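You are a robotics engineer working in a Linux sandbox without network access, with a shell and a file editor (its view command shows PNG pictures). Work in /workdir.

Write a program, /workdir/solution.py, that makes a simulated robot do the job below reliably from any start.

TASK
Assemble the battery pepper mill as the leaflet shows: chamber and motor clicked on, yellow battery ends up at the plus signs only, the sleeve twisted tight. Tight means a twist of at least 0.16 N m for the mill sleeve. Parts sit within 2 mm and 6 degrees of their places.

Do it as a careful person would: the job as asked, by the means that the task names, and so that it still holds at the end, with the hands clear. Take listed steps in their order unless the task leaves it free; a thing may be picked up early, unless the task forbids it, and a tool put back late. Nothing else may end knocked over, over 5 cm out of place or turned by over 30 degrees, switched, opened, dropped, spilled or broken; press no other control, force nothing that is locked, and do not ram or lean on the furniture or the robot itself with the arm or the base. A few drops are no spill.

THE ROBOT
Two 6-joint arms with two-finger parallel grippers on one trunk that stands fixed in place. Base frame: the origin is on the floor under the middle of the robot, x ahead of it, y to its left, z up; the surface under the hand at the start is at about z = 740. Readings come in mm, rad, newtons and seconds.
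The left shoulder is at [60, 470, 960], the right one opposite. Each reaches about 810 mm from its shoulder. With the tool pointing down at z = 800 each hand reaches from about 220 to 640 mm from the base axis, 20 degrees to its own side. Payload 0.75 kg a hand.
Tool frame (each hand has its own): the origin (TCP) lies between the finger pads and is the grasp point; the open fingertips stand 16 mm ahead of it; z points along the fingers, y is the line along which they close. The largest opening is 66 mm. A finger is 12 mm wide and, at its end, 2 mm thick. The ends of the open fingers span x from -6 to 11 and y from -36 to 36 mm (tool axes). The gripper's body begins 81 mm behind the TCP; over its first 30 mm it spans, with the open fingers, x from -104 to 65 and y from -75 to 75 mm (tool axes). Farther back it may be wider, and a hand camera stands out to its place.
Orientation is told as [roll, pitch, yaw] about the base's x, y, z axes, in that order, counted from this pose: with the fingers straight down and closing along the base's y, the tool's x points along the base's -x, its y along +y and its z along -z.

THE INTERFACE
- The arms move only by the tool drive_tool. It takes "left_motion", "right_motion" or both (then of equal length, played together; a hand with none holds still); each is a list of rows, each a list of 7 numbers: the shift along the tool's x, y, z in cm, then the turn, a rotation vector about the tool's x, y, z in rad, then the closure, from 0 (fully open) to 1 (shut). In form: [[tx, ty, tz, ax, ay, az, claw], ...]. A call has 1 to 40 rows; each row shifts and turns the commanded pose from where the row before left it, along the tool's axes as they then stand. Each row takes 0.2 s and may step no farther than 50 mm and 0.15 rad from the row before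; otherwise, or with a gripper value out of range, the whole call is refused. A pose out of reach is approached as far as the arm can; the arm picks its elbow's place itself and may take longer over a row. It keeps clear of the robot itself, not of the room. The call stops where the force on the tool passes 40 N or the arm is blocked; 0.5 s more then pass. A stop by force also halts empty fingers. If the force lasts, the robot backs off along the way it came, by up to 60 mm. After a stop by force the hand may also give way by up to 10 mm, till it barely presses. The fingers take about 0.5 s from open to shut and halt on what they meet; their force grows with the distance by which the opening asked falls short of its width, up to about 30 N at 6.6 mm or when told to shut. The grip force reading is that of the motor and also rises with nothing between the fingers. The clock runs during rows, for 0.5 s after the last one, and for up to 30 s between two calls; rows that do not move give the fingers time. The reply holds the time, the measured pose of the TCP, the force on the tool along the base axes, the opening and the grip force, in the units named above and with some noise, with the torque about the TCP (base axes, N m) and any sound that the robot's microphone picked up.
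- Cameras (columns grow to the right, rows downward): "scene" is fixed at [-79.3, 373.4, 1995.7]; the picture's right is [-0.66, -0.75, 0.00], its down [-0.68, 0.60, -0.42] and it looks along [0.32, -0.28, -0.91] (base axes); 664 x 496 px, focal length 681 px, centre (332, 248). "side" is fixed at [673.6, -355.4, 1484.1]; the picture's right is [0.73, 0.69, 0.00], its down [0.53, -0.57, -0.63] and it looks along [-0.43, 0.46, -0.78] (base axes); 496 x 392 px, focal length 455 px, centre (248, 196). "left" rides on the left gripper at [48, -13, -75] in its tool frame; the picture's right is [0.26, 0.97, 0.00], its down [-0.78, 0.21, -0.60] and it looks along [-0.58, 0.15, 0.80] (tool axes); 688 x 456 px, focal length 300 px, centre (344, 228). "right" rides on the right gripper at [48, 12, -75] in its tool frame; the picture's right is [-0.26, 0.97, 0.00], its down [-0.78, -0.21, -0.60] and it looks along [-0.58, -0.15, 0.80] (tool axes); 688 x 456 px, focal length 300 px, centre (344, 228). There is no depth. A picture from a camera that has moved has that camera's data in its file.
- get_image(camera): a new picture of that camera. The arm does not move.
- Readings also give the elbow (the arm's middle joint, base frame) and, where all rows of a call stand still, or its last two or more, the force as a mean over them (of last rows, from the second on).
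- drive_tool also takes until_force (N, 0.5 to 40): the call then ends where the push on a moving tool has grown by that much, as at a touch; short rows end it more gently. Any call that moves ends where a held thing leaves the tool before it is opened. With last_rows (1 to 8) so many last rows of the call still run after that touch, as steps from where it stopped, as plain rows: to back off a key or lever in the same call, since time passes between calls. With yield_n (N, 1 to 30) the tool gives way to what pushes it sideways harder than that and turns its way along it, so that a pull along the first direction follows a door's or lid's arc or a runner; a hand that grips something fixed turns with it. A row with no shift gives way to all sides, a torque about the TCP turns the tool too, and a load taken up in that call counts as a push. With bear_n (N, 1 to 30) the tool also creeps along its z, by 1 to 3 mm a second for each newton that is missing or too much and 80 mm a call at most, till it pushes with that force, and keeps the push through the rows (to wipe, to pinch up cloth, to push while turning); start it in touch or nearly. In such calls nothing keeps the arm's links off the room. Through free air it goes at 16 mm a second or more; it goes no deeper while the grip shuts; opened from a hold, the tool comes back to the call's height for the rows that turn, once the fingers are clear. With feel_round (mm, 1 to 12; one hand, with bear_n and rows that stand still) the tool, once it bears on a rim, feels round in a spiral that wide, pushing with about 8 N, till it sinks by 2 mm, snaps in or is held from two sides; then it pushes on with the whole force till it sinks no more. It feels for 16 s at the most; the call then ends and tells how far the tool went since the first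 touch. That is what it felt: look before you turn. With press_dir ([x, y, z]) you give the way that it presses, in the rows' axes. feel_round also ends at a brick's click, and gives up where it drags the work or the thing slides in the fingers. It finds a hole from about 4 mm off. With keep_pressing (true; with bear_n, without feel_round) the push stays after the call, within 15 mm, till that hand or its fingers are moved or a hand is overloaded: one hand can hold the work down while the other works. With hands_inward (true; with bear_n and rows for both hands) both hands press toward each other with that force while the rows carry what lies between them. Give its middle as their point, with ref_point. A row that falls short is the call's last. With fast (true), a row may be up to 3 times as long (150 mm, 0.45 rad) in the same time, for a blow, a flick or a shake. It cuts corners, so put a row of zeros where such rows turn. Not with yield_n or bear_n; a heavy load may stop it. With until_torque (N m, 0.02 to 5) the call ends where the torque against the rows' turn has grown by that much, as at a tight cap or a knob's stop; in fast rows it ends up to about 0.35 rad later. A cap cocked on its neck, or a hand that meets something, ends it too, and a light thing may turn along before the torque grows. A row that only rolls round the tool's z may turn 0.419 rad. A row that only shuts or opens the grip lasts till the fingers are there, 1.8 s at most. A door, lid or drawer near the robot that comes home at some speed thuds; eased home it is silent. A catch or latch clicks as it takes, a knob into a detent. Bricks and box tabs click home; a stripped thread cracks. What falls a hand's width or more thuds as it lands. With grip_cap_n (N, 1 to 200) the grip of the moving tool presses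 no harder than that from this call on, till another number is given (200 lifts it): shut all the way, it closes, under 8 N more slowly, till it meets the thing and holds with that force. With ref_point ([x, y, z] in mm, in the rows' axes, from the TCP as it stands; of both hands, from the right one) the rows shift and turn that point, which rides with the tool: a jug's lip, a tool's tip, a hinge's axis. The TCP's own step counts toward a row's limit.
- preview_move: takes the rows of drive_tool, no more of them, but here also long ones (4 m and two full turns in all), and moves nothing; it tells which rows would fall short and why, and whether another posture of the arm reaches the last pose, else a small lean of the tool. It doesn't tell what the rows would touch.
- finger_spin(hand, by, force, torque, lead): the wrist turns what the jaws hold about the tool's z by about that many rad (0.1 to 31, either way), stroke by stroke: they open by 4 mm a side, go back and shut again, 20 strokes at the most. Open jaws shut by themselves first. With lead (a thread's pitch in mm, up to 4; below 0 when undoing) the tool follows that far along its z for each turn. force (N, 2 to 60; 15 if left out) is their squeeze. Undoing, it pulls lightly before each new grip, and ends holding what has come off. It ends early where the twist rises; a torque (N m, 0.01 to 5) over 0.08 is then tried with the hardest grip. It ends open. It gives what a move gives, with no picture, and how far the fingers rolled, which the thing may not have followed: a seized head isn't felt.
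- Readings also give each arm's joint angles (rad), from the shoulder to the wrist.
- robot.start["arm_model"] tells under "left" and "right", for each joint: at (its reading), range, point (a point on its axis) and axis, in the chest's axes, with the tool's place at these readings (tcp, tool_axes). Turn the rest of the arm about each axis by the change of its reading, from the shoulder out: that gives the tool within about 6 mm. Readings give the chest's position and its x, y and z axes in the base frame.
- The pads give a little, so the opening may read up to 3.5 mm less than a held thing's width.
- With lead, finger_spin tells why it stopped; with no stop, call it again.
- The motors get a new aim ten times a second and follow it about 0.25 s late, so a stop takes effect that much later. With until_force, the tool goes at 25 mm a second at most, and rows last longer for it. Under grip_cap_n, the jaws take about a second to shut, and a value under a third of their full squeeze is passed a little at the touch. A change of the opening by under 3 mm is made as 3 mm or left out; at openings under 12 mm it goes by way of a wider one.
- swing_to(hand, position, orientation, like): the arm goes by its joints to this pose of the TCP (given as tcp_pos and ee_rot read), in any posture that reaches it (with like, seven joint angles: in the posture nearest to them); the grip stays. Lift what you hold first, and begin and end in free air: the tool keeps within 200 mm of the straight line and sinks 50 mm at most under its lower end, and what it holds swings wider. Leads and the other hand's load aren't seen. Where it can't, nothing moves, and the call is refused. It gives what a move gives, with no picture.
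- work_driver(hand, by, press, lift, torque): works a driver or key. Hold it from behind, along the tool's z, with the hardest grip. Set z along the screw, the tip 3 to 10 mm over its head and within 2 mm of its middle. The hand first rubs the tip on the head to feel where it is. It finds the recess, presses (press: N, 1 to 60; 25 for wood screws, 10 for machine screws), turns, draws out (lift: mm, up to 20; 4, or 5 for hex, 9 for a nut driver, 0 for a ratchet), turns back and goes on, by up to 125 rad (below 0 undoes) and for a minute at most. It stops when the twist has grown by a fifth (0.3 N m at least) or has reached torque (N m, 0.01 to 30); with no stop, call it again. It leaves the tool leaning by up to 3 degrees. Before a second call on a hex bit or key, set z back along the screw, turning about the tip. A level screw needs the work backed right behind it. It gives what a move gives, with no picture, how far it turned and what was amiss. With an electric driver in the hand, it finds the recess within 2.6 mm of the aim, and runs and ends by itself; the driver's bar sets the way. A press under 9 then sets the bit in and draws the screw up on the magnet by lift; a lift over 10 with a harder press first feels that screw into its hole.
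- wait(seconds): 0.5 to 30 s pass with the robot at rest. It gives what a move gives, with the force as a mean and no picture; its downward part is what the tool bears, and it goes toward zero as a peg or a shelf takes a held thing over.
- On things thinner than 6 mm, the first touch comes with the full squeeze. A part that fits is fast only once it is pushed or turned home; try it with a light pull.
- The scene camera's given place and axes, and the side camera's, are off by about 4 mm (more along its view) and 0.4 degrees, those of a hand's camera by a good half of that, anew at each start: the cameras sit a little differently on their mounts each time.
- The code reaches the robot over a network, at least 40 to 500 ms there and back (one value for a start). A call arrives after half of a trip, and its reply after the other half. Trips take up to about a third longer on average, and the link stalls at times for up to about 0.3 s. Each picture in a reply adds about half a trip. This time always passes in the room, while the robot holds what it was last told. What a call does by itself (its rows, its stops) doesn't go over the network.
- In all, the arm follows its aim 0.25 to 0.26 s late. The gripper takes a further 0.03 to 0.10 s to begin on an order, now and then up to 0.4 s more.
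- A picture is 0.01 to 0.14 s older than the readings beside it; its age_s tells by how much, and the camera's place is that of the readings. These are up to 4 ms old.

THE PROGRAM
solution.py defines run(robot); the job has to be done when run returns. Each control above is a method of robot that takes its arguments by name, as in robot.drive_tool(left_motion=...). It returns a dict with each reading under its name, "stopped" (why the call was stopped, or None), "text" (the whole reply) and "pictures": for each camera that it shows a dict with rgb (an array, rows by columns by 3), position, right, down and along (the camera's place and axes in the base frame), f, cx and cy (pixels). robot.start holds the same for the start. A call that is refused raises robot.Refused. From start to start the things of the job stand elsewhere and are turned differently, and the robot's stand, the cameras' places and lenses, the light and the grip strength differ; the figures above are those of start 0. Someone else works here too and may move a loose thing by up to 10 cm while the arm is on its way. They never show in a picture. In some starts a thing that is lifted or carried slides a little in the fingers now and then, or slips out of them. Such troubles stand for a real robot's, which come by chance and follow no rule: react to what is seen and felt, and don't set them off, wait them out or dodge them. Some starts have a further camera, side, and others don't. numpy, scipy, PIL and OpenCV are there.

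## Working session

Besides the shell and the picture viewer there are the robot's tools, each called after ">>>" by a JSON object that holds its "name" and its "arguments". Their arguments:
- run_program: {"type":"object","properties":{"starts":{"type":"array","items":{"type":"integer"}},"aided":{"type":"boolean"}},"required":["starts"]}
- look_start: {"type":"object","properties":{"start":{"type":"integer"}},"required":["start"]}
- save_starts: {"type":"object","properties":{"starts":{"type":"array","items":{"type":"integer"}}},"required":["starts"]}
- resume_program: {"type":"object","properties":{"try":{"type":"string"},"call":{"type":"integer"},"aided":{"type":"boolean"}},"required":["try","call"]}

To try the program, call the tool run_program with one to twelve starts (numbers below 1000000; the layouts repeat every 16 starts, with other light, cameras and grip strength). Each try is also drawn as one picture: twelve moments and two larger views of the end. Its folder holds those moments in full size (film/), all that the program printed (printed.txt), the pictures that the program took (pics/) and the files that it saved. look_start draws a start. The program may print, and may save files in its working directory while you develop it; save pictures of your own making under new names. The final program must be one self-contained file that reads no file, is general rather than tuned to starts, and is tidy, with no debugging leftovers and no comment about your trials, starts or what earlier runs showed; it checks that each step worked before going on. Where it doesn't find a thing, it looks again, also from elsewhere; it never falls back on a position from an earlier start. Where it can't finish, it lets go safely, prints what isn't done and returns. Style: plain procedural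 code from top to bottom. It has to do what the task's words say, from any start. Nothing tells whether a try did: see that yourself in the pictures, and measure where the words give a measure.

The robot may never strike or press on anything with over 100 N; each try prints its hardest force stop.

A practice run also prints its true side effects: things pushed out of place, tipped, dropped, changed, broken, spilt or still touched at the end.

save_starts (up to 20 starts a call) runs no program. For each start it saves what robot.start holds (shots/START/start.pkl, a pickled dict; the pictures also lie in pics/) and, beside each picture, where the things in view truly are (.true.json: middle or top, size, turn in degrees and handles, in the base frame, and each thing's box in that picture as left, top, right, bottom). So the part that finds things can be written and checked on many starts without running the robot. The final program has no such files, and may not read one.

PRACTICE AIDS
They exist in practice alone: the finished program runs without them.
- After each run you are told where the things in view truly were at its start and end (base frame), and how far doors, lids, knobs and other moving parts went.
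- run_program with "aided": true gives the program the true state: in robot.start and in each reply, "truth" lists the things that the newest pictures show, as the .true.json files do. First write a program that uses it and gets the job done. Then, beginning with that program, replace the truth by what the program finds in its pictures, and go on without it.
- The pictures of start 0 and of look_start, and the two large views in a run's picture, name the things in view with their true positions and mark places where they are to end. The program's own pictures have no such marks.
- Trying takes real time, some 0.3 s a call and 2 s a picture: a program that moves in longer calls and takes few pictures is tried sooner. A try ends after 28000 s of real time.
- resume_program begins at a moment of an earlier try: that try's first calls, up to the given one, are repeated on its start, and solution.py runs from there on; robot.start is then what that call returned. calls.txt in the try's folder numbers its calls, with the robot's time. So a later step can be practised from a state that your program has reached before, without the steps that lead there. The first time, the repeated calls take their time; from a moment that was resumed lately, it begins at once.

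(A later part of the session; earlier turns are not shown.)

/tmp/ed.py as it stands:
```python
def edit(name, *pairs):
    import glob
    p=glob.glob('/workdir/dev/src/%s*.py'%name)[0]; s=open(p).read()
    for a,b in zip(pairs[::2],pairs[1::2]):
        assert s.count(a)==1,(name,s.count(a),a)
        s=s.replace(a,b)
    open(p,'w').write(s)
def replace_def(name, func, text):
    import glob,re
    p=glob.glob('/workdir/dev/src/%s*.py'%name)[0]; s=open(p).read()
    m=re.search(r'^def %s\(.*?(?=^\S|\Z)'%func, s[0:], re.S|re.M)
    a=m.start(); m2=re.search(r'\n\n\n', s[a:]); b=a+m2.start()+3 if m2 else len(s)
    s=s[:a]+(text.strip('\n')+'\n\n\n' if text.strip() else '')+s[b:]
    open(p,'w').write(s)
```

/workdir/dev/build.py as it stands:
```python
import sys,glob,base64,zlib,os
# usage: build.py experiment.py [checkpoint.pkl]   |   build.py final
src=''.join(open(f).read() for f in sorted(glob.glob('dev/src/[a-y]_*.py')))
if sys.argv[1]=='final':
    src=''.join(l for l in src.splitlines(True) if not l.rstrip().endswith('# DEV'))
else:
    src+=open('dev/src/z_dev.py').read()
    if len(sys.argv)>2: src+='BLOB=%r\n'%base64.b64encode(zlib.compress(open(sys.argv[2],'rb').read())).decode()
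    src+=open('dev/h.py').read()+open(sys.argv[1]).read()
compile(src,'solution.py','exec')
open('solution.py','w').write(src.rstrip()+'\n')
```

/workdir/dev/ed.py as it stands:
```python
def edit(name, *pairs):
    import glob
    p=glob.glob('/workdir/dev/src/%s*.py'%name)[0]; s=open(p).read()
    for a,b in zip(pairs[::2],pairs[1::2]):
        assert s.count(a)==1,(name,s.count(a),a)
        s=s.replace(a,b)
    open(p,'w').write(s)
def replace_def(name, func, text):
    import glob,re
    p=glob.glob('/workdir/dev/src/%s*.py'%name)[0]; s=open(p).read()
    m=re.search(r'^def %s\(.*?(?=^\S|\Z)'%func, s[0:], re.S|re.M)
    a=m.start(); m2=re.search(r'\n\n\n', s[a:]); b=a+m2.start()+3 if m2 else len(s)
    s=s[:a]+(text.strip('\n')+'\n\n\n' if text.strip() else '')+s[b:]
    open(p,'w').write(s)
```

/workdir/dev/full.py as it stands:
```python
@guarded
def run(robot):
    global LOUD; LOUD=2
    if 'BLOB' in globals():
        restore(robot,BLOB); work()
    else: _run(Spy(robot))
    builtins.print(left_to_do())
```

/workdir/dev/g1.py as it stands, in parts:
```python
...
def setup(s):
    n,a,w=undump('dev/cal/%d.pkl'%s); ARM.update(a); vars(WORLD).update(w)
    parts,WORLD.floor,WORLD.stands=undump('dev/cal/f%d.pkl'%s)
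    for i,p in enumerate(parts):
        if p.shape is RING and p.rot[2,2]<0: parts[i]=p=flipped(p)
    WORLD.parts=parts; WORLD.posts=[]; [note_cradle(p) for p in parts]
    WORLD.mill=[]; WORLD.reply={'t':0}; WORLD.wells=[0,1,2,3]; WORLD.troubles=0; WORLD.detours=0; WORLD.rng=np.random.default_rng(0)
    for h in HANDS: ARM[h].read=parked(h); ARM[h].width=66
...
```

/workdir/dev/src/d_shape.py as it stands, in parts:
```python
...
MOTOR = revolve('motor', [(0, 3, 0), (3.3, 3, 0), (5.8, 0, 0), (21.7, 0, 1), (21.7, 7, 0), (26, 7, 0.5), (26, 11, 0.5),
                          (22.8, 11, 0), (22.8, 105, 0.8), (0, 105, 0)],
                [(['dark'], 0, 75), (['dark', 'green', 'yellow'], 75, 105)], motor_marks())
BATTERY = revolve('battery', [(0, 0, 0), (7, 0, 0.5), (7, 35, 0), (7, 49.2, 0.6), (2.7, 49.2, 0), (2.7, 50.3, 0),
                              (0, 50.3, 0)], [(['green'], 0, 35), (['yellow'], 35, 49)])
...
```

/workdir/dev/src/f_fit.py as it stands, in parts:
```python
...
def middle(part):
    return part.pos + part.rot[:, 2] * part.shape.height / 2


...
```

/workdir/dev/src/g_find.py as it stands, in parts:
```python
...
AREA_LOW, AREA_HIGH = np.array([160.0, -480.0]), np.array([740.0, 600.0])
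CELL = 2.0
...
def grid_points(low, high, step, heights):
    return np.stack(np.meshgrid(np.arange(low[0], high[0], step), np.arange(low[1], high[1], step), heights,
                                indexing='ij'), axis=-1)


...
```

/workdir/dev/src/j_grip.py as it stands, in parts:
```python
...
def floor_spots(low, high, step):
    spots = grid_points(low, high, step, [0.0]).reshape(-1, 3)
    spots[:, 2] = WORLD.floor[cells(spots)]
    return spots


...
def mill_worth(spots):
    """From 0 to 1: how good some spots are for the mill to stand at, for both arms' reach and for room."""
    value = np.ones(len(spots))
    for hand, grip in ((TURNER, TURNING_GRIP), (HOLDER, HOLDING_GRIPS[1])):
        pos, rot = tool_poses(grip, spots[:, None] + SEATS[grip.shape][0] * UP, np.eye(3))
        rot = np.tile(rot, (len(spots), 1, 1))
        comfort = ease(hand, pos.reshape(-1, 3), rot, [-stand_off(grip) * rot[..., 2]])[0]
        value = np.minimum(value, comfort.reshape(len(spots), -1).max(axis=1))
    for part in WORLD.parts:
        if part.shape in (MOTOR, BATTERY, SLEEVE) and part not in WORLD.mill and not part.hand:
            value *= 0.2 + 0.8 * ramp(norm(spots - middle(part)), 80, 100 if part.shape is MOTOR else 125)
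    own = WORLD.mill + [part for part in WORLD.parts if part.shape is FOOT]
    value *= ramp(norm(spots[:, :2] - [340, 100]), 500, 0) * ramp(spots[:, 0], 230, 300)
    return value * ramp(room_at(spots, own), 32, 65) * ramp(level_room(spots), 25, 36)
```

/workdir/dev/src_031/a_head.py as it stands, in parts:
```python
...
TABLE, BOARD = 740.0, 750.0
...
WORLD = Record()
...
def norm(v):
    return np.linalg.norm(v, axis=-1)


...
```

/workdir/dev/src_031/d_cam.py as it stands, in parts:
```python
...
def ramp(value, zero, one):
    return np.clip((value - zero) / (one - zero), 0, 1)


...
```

```bash
cd /workdir && cat dev/src/h_plan.py dev/src/i_look.py; sed -n 60,150p dev/src/d_shape.py
```

```text
# ---------------------------------------------------------------- keeping clear of things

TRUNK = [hull([(x, y, z) for y in span for x, z in ((-200, 500), (-200, top), (back, top), (192, ledge), (192, 500))])
         for span, back, top, ledge in (((-340, 340), 90, 960, 848), ((330, 620), 135, 1020, 900),
                                        ((-620, -330), 135, 1020, 900))]
LINK = convex([(-30, -40, 40, -40, 40), (330, -40, 40, -40, 40)], 400)
TRAVEL_GAP = 20.0


def arm_solids(hand, q):
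    """A hand and its forearm as convex solids, each with the frame that it is given in."""
    _, joints, pos, rot = chain(hand, q)
    solids = [(solid, pos, rot) for solid in BODY]
    for side in (1, -1):
        solids += [(solid, pos + side * ARM[hand].width / 2 * rot[:, 1], rot * [1, side, 1]) for solid in FINGER]
    for start, end in (joints[1:3], joints[2:4]):
        solids.append((LINK, start, upright_to(unit(end - start))))
    return solids


def clearance(hand, q, width=None, load=None, ignore=(), other=None, aloft=False):
    """The smallest gap between an arm and anything else, for each of some postures.

    The load is the part in the hand, if it is to count; other is the posture of the other arm.
    Aloft, the gap to the table counts for less, so that ways lead high over whatever lies there.
    """
    q, width = np.atleast_2d(q), ARM[hand].width if width is None else width
    finger = np.concatenate([solid.skin for solid in FINGER + [PAD]]) + [0, width / 2, 0]
    local = [finger, finger * [1, -1, 1]] + [solid.skin for solid in BODY]
    local = np.concatenate(local + ([load.pos + load.shape.skin @ load.rot.T] if load else []))
    _, joints, pos, rot = chain(hand, q)
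    forearm = joints[:, 2, None] + np.linspace(0, 1, 8)[:, None] * (joints[:, 3] - joints[:, 2])[:, None]
    points = np.concatenate([pos[:, None] + local @ rot.transpose(0, 2, 1), forearm], axis=1).astype(np.float32)
    padding = np.r_[ramp(local[:, 2], -20, -70) * 6, np.full(8, 42.0)]
    gap = (points[..., 2] - WORLD.floor[cells(points)] - padding) * (0.3 if aloft else 1) + padding
    partner = OTHER[hand]
    things = [(solid, np.zeros(3), np.eye(3)) for solid in WORLD.stands + WORLD.posts + TRUNK]
    things += arm_solids(partner, posture(partner) if other is None else other)
    things += [(part.shape, *world_pose(part)) for part in WORLD.parts if part.hand != hand and part not in ignore]
    low, high = points.min(axis=1) - 70, points.max(axis=1) + 70
    for thing, origin, axes in things:
        round_part = hasattr(thing, 'field')
        corners = origin + (thing.skin if round_part else thing.corners) @ axes.T
        near = np.all((low < corners.max(axis=0)) & (high > corners.min(axis=0)), axis=1)
        distance = shape_distance if round_part else solid_distance
        gap[near] = np.minimum(gap[near], distance(thing, (points[near] - origin) @ axes))
    return (gap - padding).min(axis=1)


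def sweep(a, b):
    """About how far the gripper's parts go between two postures."""
    return norm((b - a) * [500, 500, 450, 250, 300, 110])


def plan_path(hand, goal):
    """Postures to pass through on the way to the goal: two random trees, grown until they meet, or None."""
    ends, load = np.array([posture(hand), goal]), ARM[hand].held
    end_gaps = clearance(hand, ends, load=load, aloft=True)

    def free_share(a, b):
        line = np.linspace(a, b, int(sweep(a, b) / 14) + 2)
        needed = (end_gaps - 1.5 + 0.06 * sweep(line[:, None], ends)).min(axis=1).clip(max=TRAVEL_GAP)
        for first in range(0, len(line), 24):
            blocked = clearance(hand, line[first:first + 24], load=load, aloft=True) < needed[first:first + 24]
            if blocked.any():
                return max(first + blocked.argmax() - 2, 0) / (len(line) - 1)
        return 1.0

    def grow(tree, target):
        branch = min(tree, key=lambda b: sweep(b[-1], target))
        share = free_share(branch[-1], target)
        if share > 0:
            tree.append(branch + [branch[-1] + share * (target - branch[-1])])
        return share

    rng, trees = WORLD.rng, [[[ends[0]]], [[ends[1]]]]
    if free_share(*ends) == 1:
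        return [goal]
    for attempt in range(300):
        side = attempt % 2
        target = ends[side] + rng.random() * (ends[1 - side] - ends[side]) * (attempt % 4 > 1)
        target = target + (0.3 + attempt / 100) * rng.normal([0, -0.7, 0, 0, 0, 0], [0.5, 0.4, 0.5, 0.5, 0.5, 0.5])
        if grow(trees[side], target.clip(JOINT_LOW, JOINT_HIGH)) and grow(trees[1 - side], trees[side][-1][-1]) == 1:
            path, short = trees[0][-1] + trees[1][-1][-2::-1], [ends[0]]
            while len(path) > 1:
                skip = next((i for i in range(len(path) - 1, 1, -1) if free_share(path[0], path[i]) == 1), 1)
                path = path[skip:]
                short.append(path[0])
            return short[1:]
    return None


def take_path(hand, path):
    for via in path:
        follow(hand, [via])
    print('DEV arrived', hand, len(path), (tool_pose(hand)[0] - forward(hand, path[-1])[0]).round(1), np.degrees(norm(turn_vector(tool_pose(hand)[1] @ forward(hand, path[-1])[1].T))).round(1), (1000 * (posture(hand) - path[-1])).round(), path[-1]) if LOUD > 2 else 0  # DEV


def travel(hand, goal):
    """Takes an arm to a posture through free air."""
    path = plan_path(hand, goal)
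    if not path:
        raise Trouble(f'there is no free way for the {hand} hand')
    take_path(hand, path)


def parked(hand):
    return mirrored_posture(hand, PARKING)


def park(hand):
    if sweep(posture(hand), parked(hand)) > 40:
        travel(hand, parked(hand))


def line_to(hand, pos, rot, spacing=12.0):
    """Postures along the straight line from the tool's present pose to this one."""
    q, (start, axes), path = posture(hand), tool_pose(hand), []
    swing = turn_vector(rot @ axes.T)
    for share in np.linspace(0, 1, int(max(norm(pos - start), 150 * norm(swing)) / spacing) + 2)[1:]:
        q = posture_near(hand, start + share * (pos - start), turn(share * swing) @ axes, q)
        path.append(q)
    return path


def shift_hand(hand, shift):
    """A straight move that keeps the tool's orientation."""
    pos, rot = tool_pose(hand)
    follow(hand, line_to(hand, pos + shift, rot), fine=True)


def withdraw(hand):
    """Takes a hand that is close to something away from it: upward with a load, else where there is most room."""
    load = ARM[hand].held
    for _ in range(6):
        if clearance(hand, posture(hand), load=load)[0] > (TRAVEL_GAP if load else 12):
            break
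        pos, rot = tool_pose(hand)
        ways = [UP] if load else [-rot[:, 2], UP]
        shift_hand(hand, 25 * max(ways, key=lambda way: clearance(hand, line_to(hand, pos + 25 * way, rot)).mean()))


def glide(hand, pos, rot, point, way):
    """Advances a point of the tool along a line to its place in this pose, in short, corrected steps.

    Tells how far short of it the tool has stayed. Where something blocks it, it takes the push off again.
    """
    arm = ARM[hand]
    lag, friction, unloaded, waited = 0.0, 6.0, arm.command, 0
    for _ in range(90):
        miss = pose_error(hand, pos, rot, point)[0]
        left = miss @ way
        aside, step = miss - left * way, min(left, np.clip(left / 4, 1.5, 8.0))
        TRACE.append('%.1f(%.1f,%.1f|%.0f)' % (left, norm(aside), lag, -arm.force @ way))  # DEV
        if left < 0.4:
            break
        if norm(aside) > 2.5 and waited < 4:
            nudge(hand, point, 0.6 * aside, rot)
            waited += 1
            continue
        nudge(hand, point, step * way + 0.5 * aside, rot)
        gained, push = left - pose_error(hand, pos, rot, point)[0] @ way, -arm.force @ way
        lag = lag + step - gained if gained < 0.4 * step else 0.0
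        if lag == 0:
            friction, unloaded = max(push, 0.7 * friction + 0.3 * push), arm.command
        elif lag > 14 or (lag > 2 and push > friction + 3):
            drive(hand, [unloaded])
            break
    print('DEV glide', *TRACE) if LOUD > 1 else 0; TRACE.clear()  # DEV
    return left


# ---------------------------------------------------------------- looking closely

def camera_postures(hand, target, distances):
    """Postures from which a hand's camera sees a point beyond its fingertips."""
    distance, *angles = np.reshape(np.meshgrid(distances, np.arange(0, 360, 20), (0, 15, 30, 50, 70, 90),
                                               (0, 180, 90, -90)), (4, -1))
    rot, (place, axes) = tool_axes(*np.radians(angles)), camera_mount(hand)
    aim = place + distance[:, None] * (axes @ unit(np.array([0, -0.3, 1])))
    q = inverse(hand, target - np.einsum('nij,nj->ni', rot, aim), rot)
    return q[leeway(q) > 0.08]


def planned_view(hand, q):
    """Where a picture in this posture would be taken from."""
    (pos, rot), (place, axes), partner = forward(hand, q), camera_mount(hand, ARM[hand].mount), OTHER[hand]
    hands = {hand: (pos, rot, ARM[hand].width), partner: (*tool_pose(partner), ARM[partner].width)}
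    return Record(camera=hand, pos=pos + rot @ place, rot=rot @ axes, hands=hands, f=300.0,
                  centre=np.array([344, 228]), rgb=np.empty((456, 688, 0)))


def information(eyes, target):
    """How well pictures from these places fix a point, in each direction."""
    sight = eyes - target
    across = np.eye(3) - 0.95 * unit(sight)[..., :, None] * unit(sight)[..., None, :]
    return across * (150 / norm(sight)[..., None, None]) ** 1.5


def whims(count):
    """Small random costs, so that a step that has failed is tried in another way."""
    return 0.15 * min(WORLD.troubles, 3) * WORLD.rng.random(count)


def look_at(hand, points, views=(), ignore=(), distance=130.0, others=(None,), steepest=1.0):
    """A picture of some points, from where it adds most to the views at hand; None if there is no such place.

    The parts to ignore hide nothing. The arm stays clear of the other one in each of the other postures.
    """
    target, parts = points.mean(axis=0), [part for part in WORLD.parts if part not in ignore]
    if ARM[hand].width < FULL_OPENING - 3 and not ARM[hand].held:
        set_opening(hand, FULL_OPENING)
    known = 0.03 * np.eye(3) + sum(information(view.pos, target) * visible(view, points, parts).mean()
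                                   for view in views)
    q = camera_postures(hand, target, distance * np.array([1, 1.3, 1.7, 2.3]))
    pos, rot = forward(hand, q)
    eyes = pos + rot @ camera_mount(hand)[0]
    gains = information(eyes, target)
    costs = sweep(q, posture(hand)) / 2500 + 6 * (unit(eyes - target)[:, 2] - steepest).clip(min=0) + whims(len(q))
    hopes, choices = np.log(np.linalg.det(known + gains)) - costs, []
    for i in np.argsort(-hopes):
        if len(choices) > 2 and hopes[i] < max(choices)[0]:
            break
        if all(clearance(hand, q[i], load=ARM[hand].held, other=other)[0] > 22 for other in others):
            share = visible(planned_view(hand, q[i]), points, parts).mean()
            if share > 0.3:
                choices.append((np.log(np.linalg.det(known + share ** 2 * gains[i])) - costs[i], i))
    for _, i in sorted(choices, reverse=True)[:3]:
        path = plan_path(hand, q[i])
        if path:
            take_path(hand, path)
            return steady_look(hand)
    return None


def steady_look(hand):
    pause()
    return look(hand)


def skin_points(part):
    pos, rot = world_pose(part)
    return pos + part.shape.skin[::len(part.shape.skin) // 30 + 1] @ rot.T


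def inspect(hand, part, count, views=()):
    """Takes more close pictures of a part."""
    views = list(views)
    for _ in range(count):
        view = look_at(hand, skin_points(part), views, [part], 110 + 0.5 * part.shape.height, steepest=0.9)
        views += [view] if view else []
    return views


    return np.concatenate([np.broadcast_arrays(*mark) for mark in marks], axis=1)


FOOT = revolve('foot', [(0, 0, 0), (26, 0, 0.6), (26, 33, 0.3), (21.8, 33, 0), (21.8, 41, 1), (13.3, 41, 1.2),
                        (13.3, 25, 0), (0, 25, 0)], [(['red'], 0, 41)])
RING = revolve('burr ring', [(8.3, 0, 0.5), (13, 0, 0.8), (13, 16, 0.8), (8.3, 16, 1.2)], [(['steel'], 0, 16)])
SHAFT = revolve('burr shaft', [(0, 0, 0), (8, 0, 0.6), (8, 6.5, 0), (3.9, 18, 0), (2.8, 18, 0), (2.8, 27, 0),
                               (5.6, 29, 0), (5.6, 42, 0), (2.8, 42, 0), (2.8, 55.5, 0), (1.4, 58, 0), (0, 58, 0)],
                [(['steel'], 0, 18), (['steel'], 22, 58)], smooth=[9])
CHAMBER = revolve('chamber', [(22, 0, 0), (25.3, 0, 0), (26, 37, 0), (26, 45, 0.6), (22, 45, 1.2), (22, 37, 0)],
                  [(['steel'], 0, 45)])
MOTOR = revolve('motor', [(0, 3, 0), (3.3, 3, 0), (5.8, 0, 0), (21.7, 0, 1), (21.7, 7, 0), (26, 7, 0.5), (26, 11, 0.5),
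                          (22.8, 11, 0), (22.8, 105, 0.8), (0, 105, 0)],
                [(['dark'], 0, 75), (['dark', 'green', 'yellow'], 75, 105)], motor_marks())
BATTERY = revolve('battery', [(0, 0, 0), (7, 0, 0.5), (7, 35, 0), (7, 49.2, 0.6), (2.7, 49.2, 0), (2.7, 50.3, 0),
                              (0, 50.3, 0)], [(['green'], 0, 35), (['yellow'], 35, 49)])
SLEEVE = revolve('sleeve', [(23.1, 0, 0.8), (26, 0, 0.3), (26, 124, 0), (24.4, 130, 0), (18.6, 138, 0), (10, 138, 0),
                            (10, 146, 1), (0, 146, 0), (0, 115, 0), (23.1, 115, 0)], [(['red'], 0, 138)], smooth=[2, 3, 4])


# ---------------------------------------------------------------- shape of a gripper

def hull(corners):
    corners = np.array(corners, float)
    return Record(corners=corners, planes=np.unique(ConvexHull(corners).equations.round(5), axis=0))


def convex(sections, spacing):
    """A convex solid through rectangles (z, x from, x to, y from, y to), with points all over its skin."""
    sections = np.array(sorted(sections), float)
    solid, skin = hull([(x, y, s[0]) for s in sections for x in s[1:3] for y in s[3:5]]), []
    for z in steps(sections[0, 0], sections[-1, 0], spacing):
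        x0, x1, y0, y1 = (np.interp(z, sections[:, 0], sections[:, i]) for i in range(1, 5))
        skin += [(x, y, z) for x in steps(x0, x1, spacing) for y in steps(y0, y1, spacing)
                 if x in (x0, x1) or y in (y0, y1) or z in sections[[0, -1], 0]]
    solid.skin = np.array(skin)
    return solid


def solid_distance(solid, points):
    """Signed distance from a convex solid; near its edges it comes out a little short."""
    return (points @ solid.planes[:, :3].T + solid.planes[:, 3]).max(axis=-1)


# The finger on the tool's +y side when shut, its pad, and the rest of the gripper.
FINGERTIP, PAD_MIDDLE = 16.0, 1.4
FINGER = [convex([(16.5, 0, 8, 0, 2), (0, -4, 11.5, 1.5, 9), (-20, -13, 16, 3, 18), (-42, -20, 21, 5, 25)], 8),
          convex([(-38, -19, 22, 5, 24), (-44, -23, 26, 5, 27), (-57, -24, 26, 5, 31), (-72, -22, 21, 5, 36)], 17)]
PAD = convex([(FINGERTIP, -6, 8, 0, 2), (0, -6, 10, 0, 2)], 4)
BODY = [convex([(-70, -24, 24, -76, 76), (-102, -36, 30, -76, 76)], 18),
        convex([(-68, 38, 60, -24, 24), (-92, 25, 65, -24, 24)], 17),
        convex([(-92, -104, -85, -24, 24), (-112, -106, -20, -24, 24), (-140, -85, -20, -24, 24)], 25),
        convex([(-100, -40, 26, -24, 24), (-150, -38, 38, -38, 38), (-225, -38, 38, -38, 38)], 32)]


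def crosses(solid, origin, ends, margin):
    """Which of the straight lines from the origin to the ends pass through a convex solid."""
    normals = solid.planes[:, :3]
    outside = normals @ origin + solid.planes[:, 3] - margin
    rate = (ends - origin) @ normals.T
    at = -outside / np.where(np.abs(rate) < 1e-9, 1e-9, rate)
    return np.where(rate < 0, at, 0).max(axis=-1) < np.where(rate >= 0, at, 1).min(axis=-1).clip(max=1)


def behind_grippers(view, points, margin=1.0):
    """Which points a gripper hides in a picture."""
    hidden = np.zeros(len(points), bool)
    for hand, (pos, rot, width) in view.hands.items():
        origin, ends = (view.pos - pos) @ rot, (points - pos) @ rot
        for side in (1, -1):
            flip, gap = np.array([1, side, 1]), np.array([0, width / 2, 0])
            for solid in FINGER:
                hidden |= crosses(solid, origin * flip - gap, ends * flip - gap, margin)
        if hand != view.camera:
            for solid in BODY:
                hidden |= crosses(solid, origin, ends, margin + 2)
    return hidden


def covered_pixels(view, solids=()):
    """The pixels of a picture that show a gripper or one of these solids."""
    rows, columns = view.rgb.shape[:2]
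    grid = np.stack(np.meshgrid(np.arange(4, columns, 8), np.arange(4, rows, 8)), axis=-1)
    ends = view.pos + 2000 * rays(view, grid).reshape(-1, 3)
    hidden = behind_grippers(view, ends, 1.5)
    for solid in solids:
        hidden |= crosses(solid, view.pos, ends, 3.0)
    return cv2.resize(hidden.reshape(grid.shape[:2]).astype(np.uint8), (columns, rows),
                      interpolation=cv2.INTER_NEAREST)
```

```bash
cd /workdir && cat > /tmp/top.py <<'EOF'
import sys
sys.argv=[sys.argv[0]]+sys.argv[1:]
src=open('dev/g1.py').read().split("if __name__")[0]
exec(src)
from PIL import Image, ImageDraw
ims=[]
for s in map(int,sys.argv[1:]):
    setup(s)
    im=Image.new('RGB',(700,480),'white'); d=ImageDraw.Draw(im)
    P=lambda p:(400-p[1],680-p[0])
    fl=WORLD.floor
    g=grid_points(AREA_LOW,AREA_HIGH,CELL,[TABLE])
    for i in range(fl.shape[0]):
        for j in range(fl.shape[1]):
            if fl[i,j]>TABLE+2:
                x,y=P(g[i,j,0]); d.rectangle([x-CELL/2,y-CELL/2,x+CELL/2,y+CELL/2],fill=(230,220,200))
    spots=floor_spots((285,20),(450,200),10.); w=mill_worth(spots)
    for sp,v in zip(spots,w):
        x,y=P(sp); c=int(255*(1-v)); d.ellipse([x-3,y-3,x+3,y+3],fill=(c,c,255))
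    for st in WORLD.stands+WORLD.posts:
        c=st.corners; h=ConvexHull(c[:,:2]); d.polygon([P(c[k]) for k in h.vertices],outline='brown')
    for p in WORLD.parts:
        c=p.pos+p.shape.skin@p.rot.T; h=ConvexHull(c[:,:2]); d.polygon([P(c[k]) for k in h.vertices],outline='black')
        t=p.pos+p.shape.height*p.rot[:,2]; x,y=P(t); d.ellipse([x-2,y-2,x+2,y+2],fill='red'); 
        if p.shape is not BATTERY: d.text(P(middle(p)),p.shape.name[-6:],fill='green')
    d.text((5,5),'L%d'%s,fill='black'); d.line([P((200,0)),P((680,0))],fill='gray')
    ims.append(im)
W=Image.new('RGB',(1400,480*((len(ims)+1)//2)),'white')
for i,im in enumerate(ims): W.paste(im,(700*(i%2),480*(i//2)))
W.save('dev/m1.png')
EOF
python3 /tmp/top.py 3 10 15 1
```

```text
(no output)
```

View /workdir/dev/m1.png

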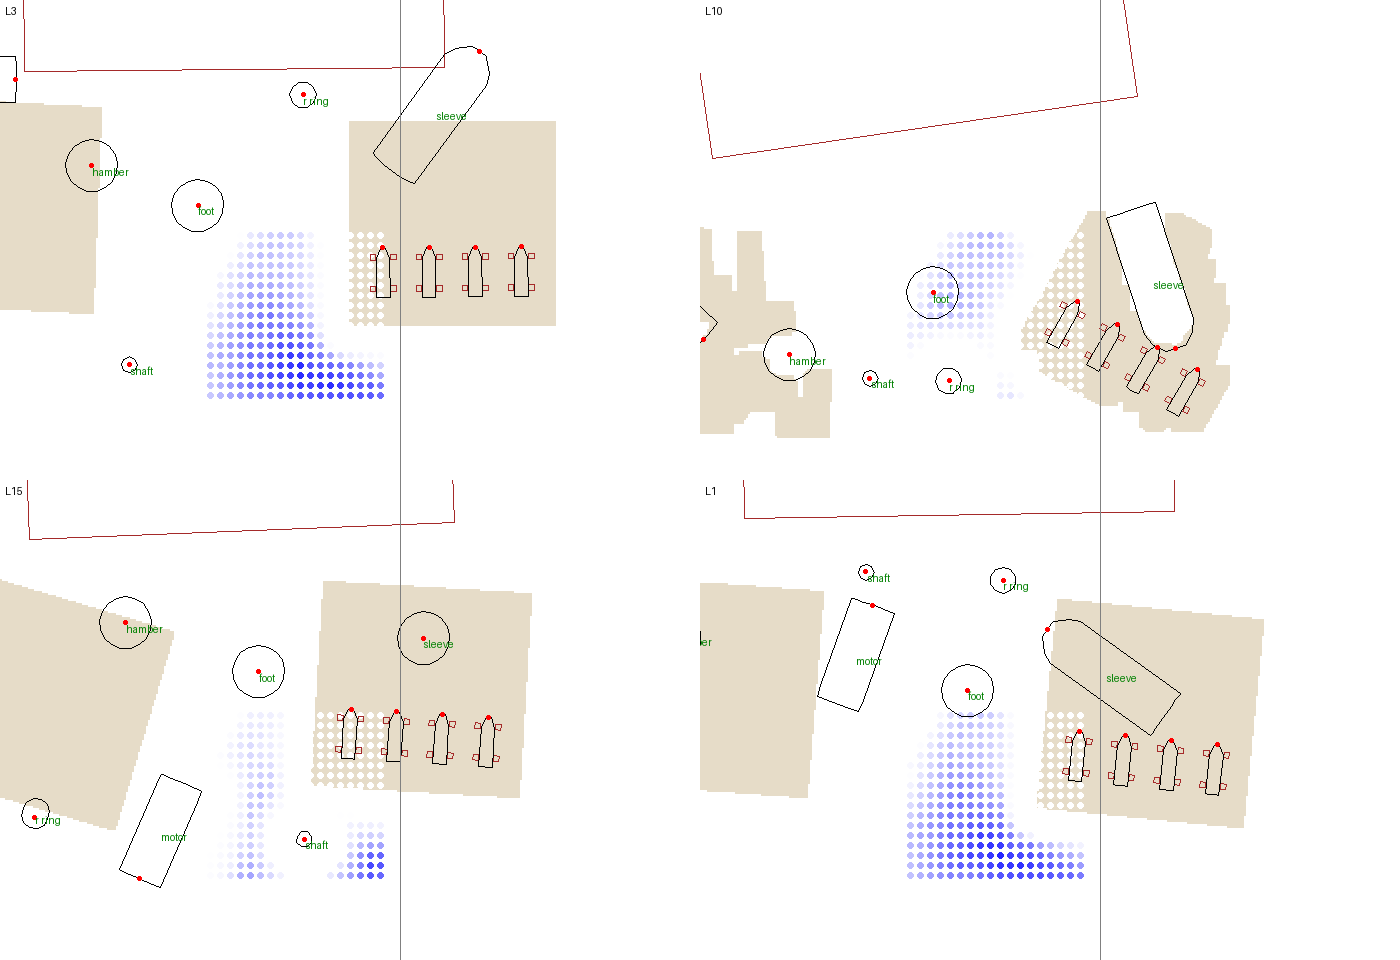

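```bash
cd /workdir && python3 - <<'EOF'
exec(open('/workdir/dev/ed.py').read())
edit('j_', """            value *= 0.2 + 0.8 * ramp(norm(spots - middle(part)), 80, 100 if part.shape is MOTOR else 125)
""", """            value *= 0.2 + 0.8 * ramp(norm(spots - middle(part)), 80, 100 if part.shape is MOTOR else 125)
            for end in middle(part) + np.outer([-80, 80], part.rot[:, 2]) if part.shape is BATTERY else ():
                value *= 0.2 + 0.8 * ramp(norm(spots - end), 55, 80)
""")
EOF
python3 dev/build.py dev/full.py; (python3 dev/g1.py 15 3 1 > /tmp/g_a.txt 2>&1 & python3 dev/g1.py 10 4 9 > /tmp/g_b.txt 2>&1; wait); cat /tmp/g_a.txt /tmp/g_b.txt
```

```text
L15 foot [488. 142.] 0.00 -> [285. 150.] 0.35 move 0.97 l15/5|ing 0.95 l30/11.5|aft 1.00 l0/11|ber 1.00 l0/5|tor 0.68 l90/4|ery 0.48 r90/12.3|ery 0.34 l105/12.3|ery 0.21 r105/12.3|ery 0.15 l105/12.3 DETOUR 0.10 l105/12.3 battery [455. 180. 747.] t23|eve 0.87 r60/4 t55
L3 foot [474. 202.] 0.00 -> [305. 100.] 0.82 move 1.00 l0/5|ing 0.48 l30/11.5|aft 1.00 l0/11|ber 1.00 l0/5|tor 0.31 l90/10|ery 0.46 r90/12.3|ery 0.44 r90/12.3|ery 0.23 r105/12.3|ery 0.14 l90/12.3 DETOUR 0.13 l90/12.3 battery [470. 150. 747.] t7|eve 0.02 r105/10 DETOUR 0.01 r105/10 sleeve [260. -75. 766.] t1 t38
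L1 foot [469. 132.] 0.08 -> [315. 110.] 0.78 move 0.97 l15/5|ing 0.57 l30/11.5|aft 0.97 l15/11|ber 1.00 l0/5|tor 0.84 l90/4|ery 0.51 r90/12.3|ery 0.51 r90/12.3|ery 0.28 r105/12.3|ery 0.18 l90/12.3 DETOUR 0.17 l90/12.3 battery [470. 180. 747.] t9|eve 0.11 l75/10 DETOUR 0.28 r120/10 sleeve [260. -60. 766.] t8|eve 0.41 r105/4 t46
L10 foot [387. 167.] 0.17 -> [375. 150.] 0.31 move 1.00 l0/5|ing 1.00 l0/11.5|aft 1.00 l0/11|ber 1.00 l0/5|tor 0.81 l45/4|ery 0.50 r90/12.3|ery 0.46 r90/12.3|ery 0.37 l90/12.3|ery 0.08 r90/13.8 DETOUR 0.06 l90/13.8 battery [290. 390. 757.] t13|eve 0.82 r75/4 t56
L4 foot [507. 113.] 0.00 -> [305.  60.] 0.89 move 0.96 l15/5|ing 1.00 l0/11.5|aft 0.95 l30/11|ber 1.00 l0/5|tor 0.62 l90/4|ery 0.50 r90/12.3|ery 0.48 r90/12.3|ery 0.25 r105/12.3|ery 0.25 r105/12.3|eve 0.60 r60/4 t26
L9 foot [503.  25.] 0.00 -> [405.  90.] 0.56 move 0.72 l30/5|ing 1.00 l0/11.5|aft 0.95 l30/11|ber 1.00 l0/5|tor 0.87 l75/4|ery 0.52 r90/12.3|ery 0.49 r90/12.3|ery 0.40 r90/12.3|ery 0.48 r90/12.3|eve 0.07 r90/10 DETOUR 0.15 r120/10 sleeve [260.   0. 766.] t4|eve 0.30 r105/4 t29
```

```bash
cd /workdir && free -m && (nohup sh -c 'for i in $(seq 1 200); do echo $(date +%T) $(free -m | awk "/Mem/{print \$3,\$7}") $(ps aux | grep -c "[p]ython"); sleep 20; done' > /tmp/mem.log 2>&1 &)
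```

```text
               total        used        free      shared  buff/cache   available
Mem:            3984         342        3555          13         320        3642
Swap:              0           0           0
```

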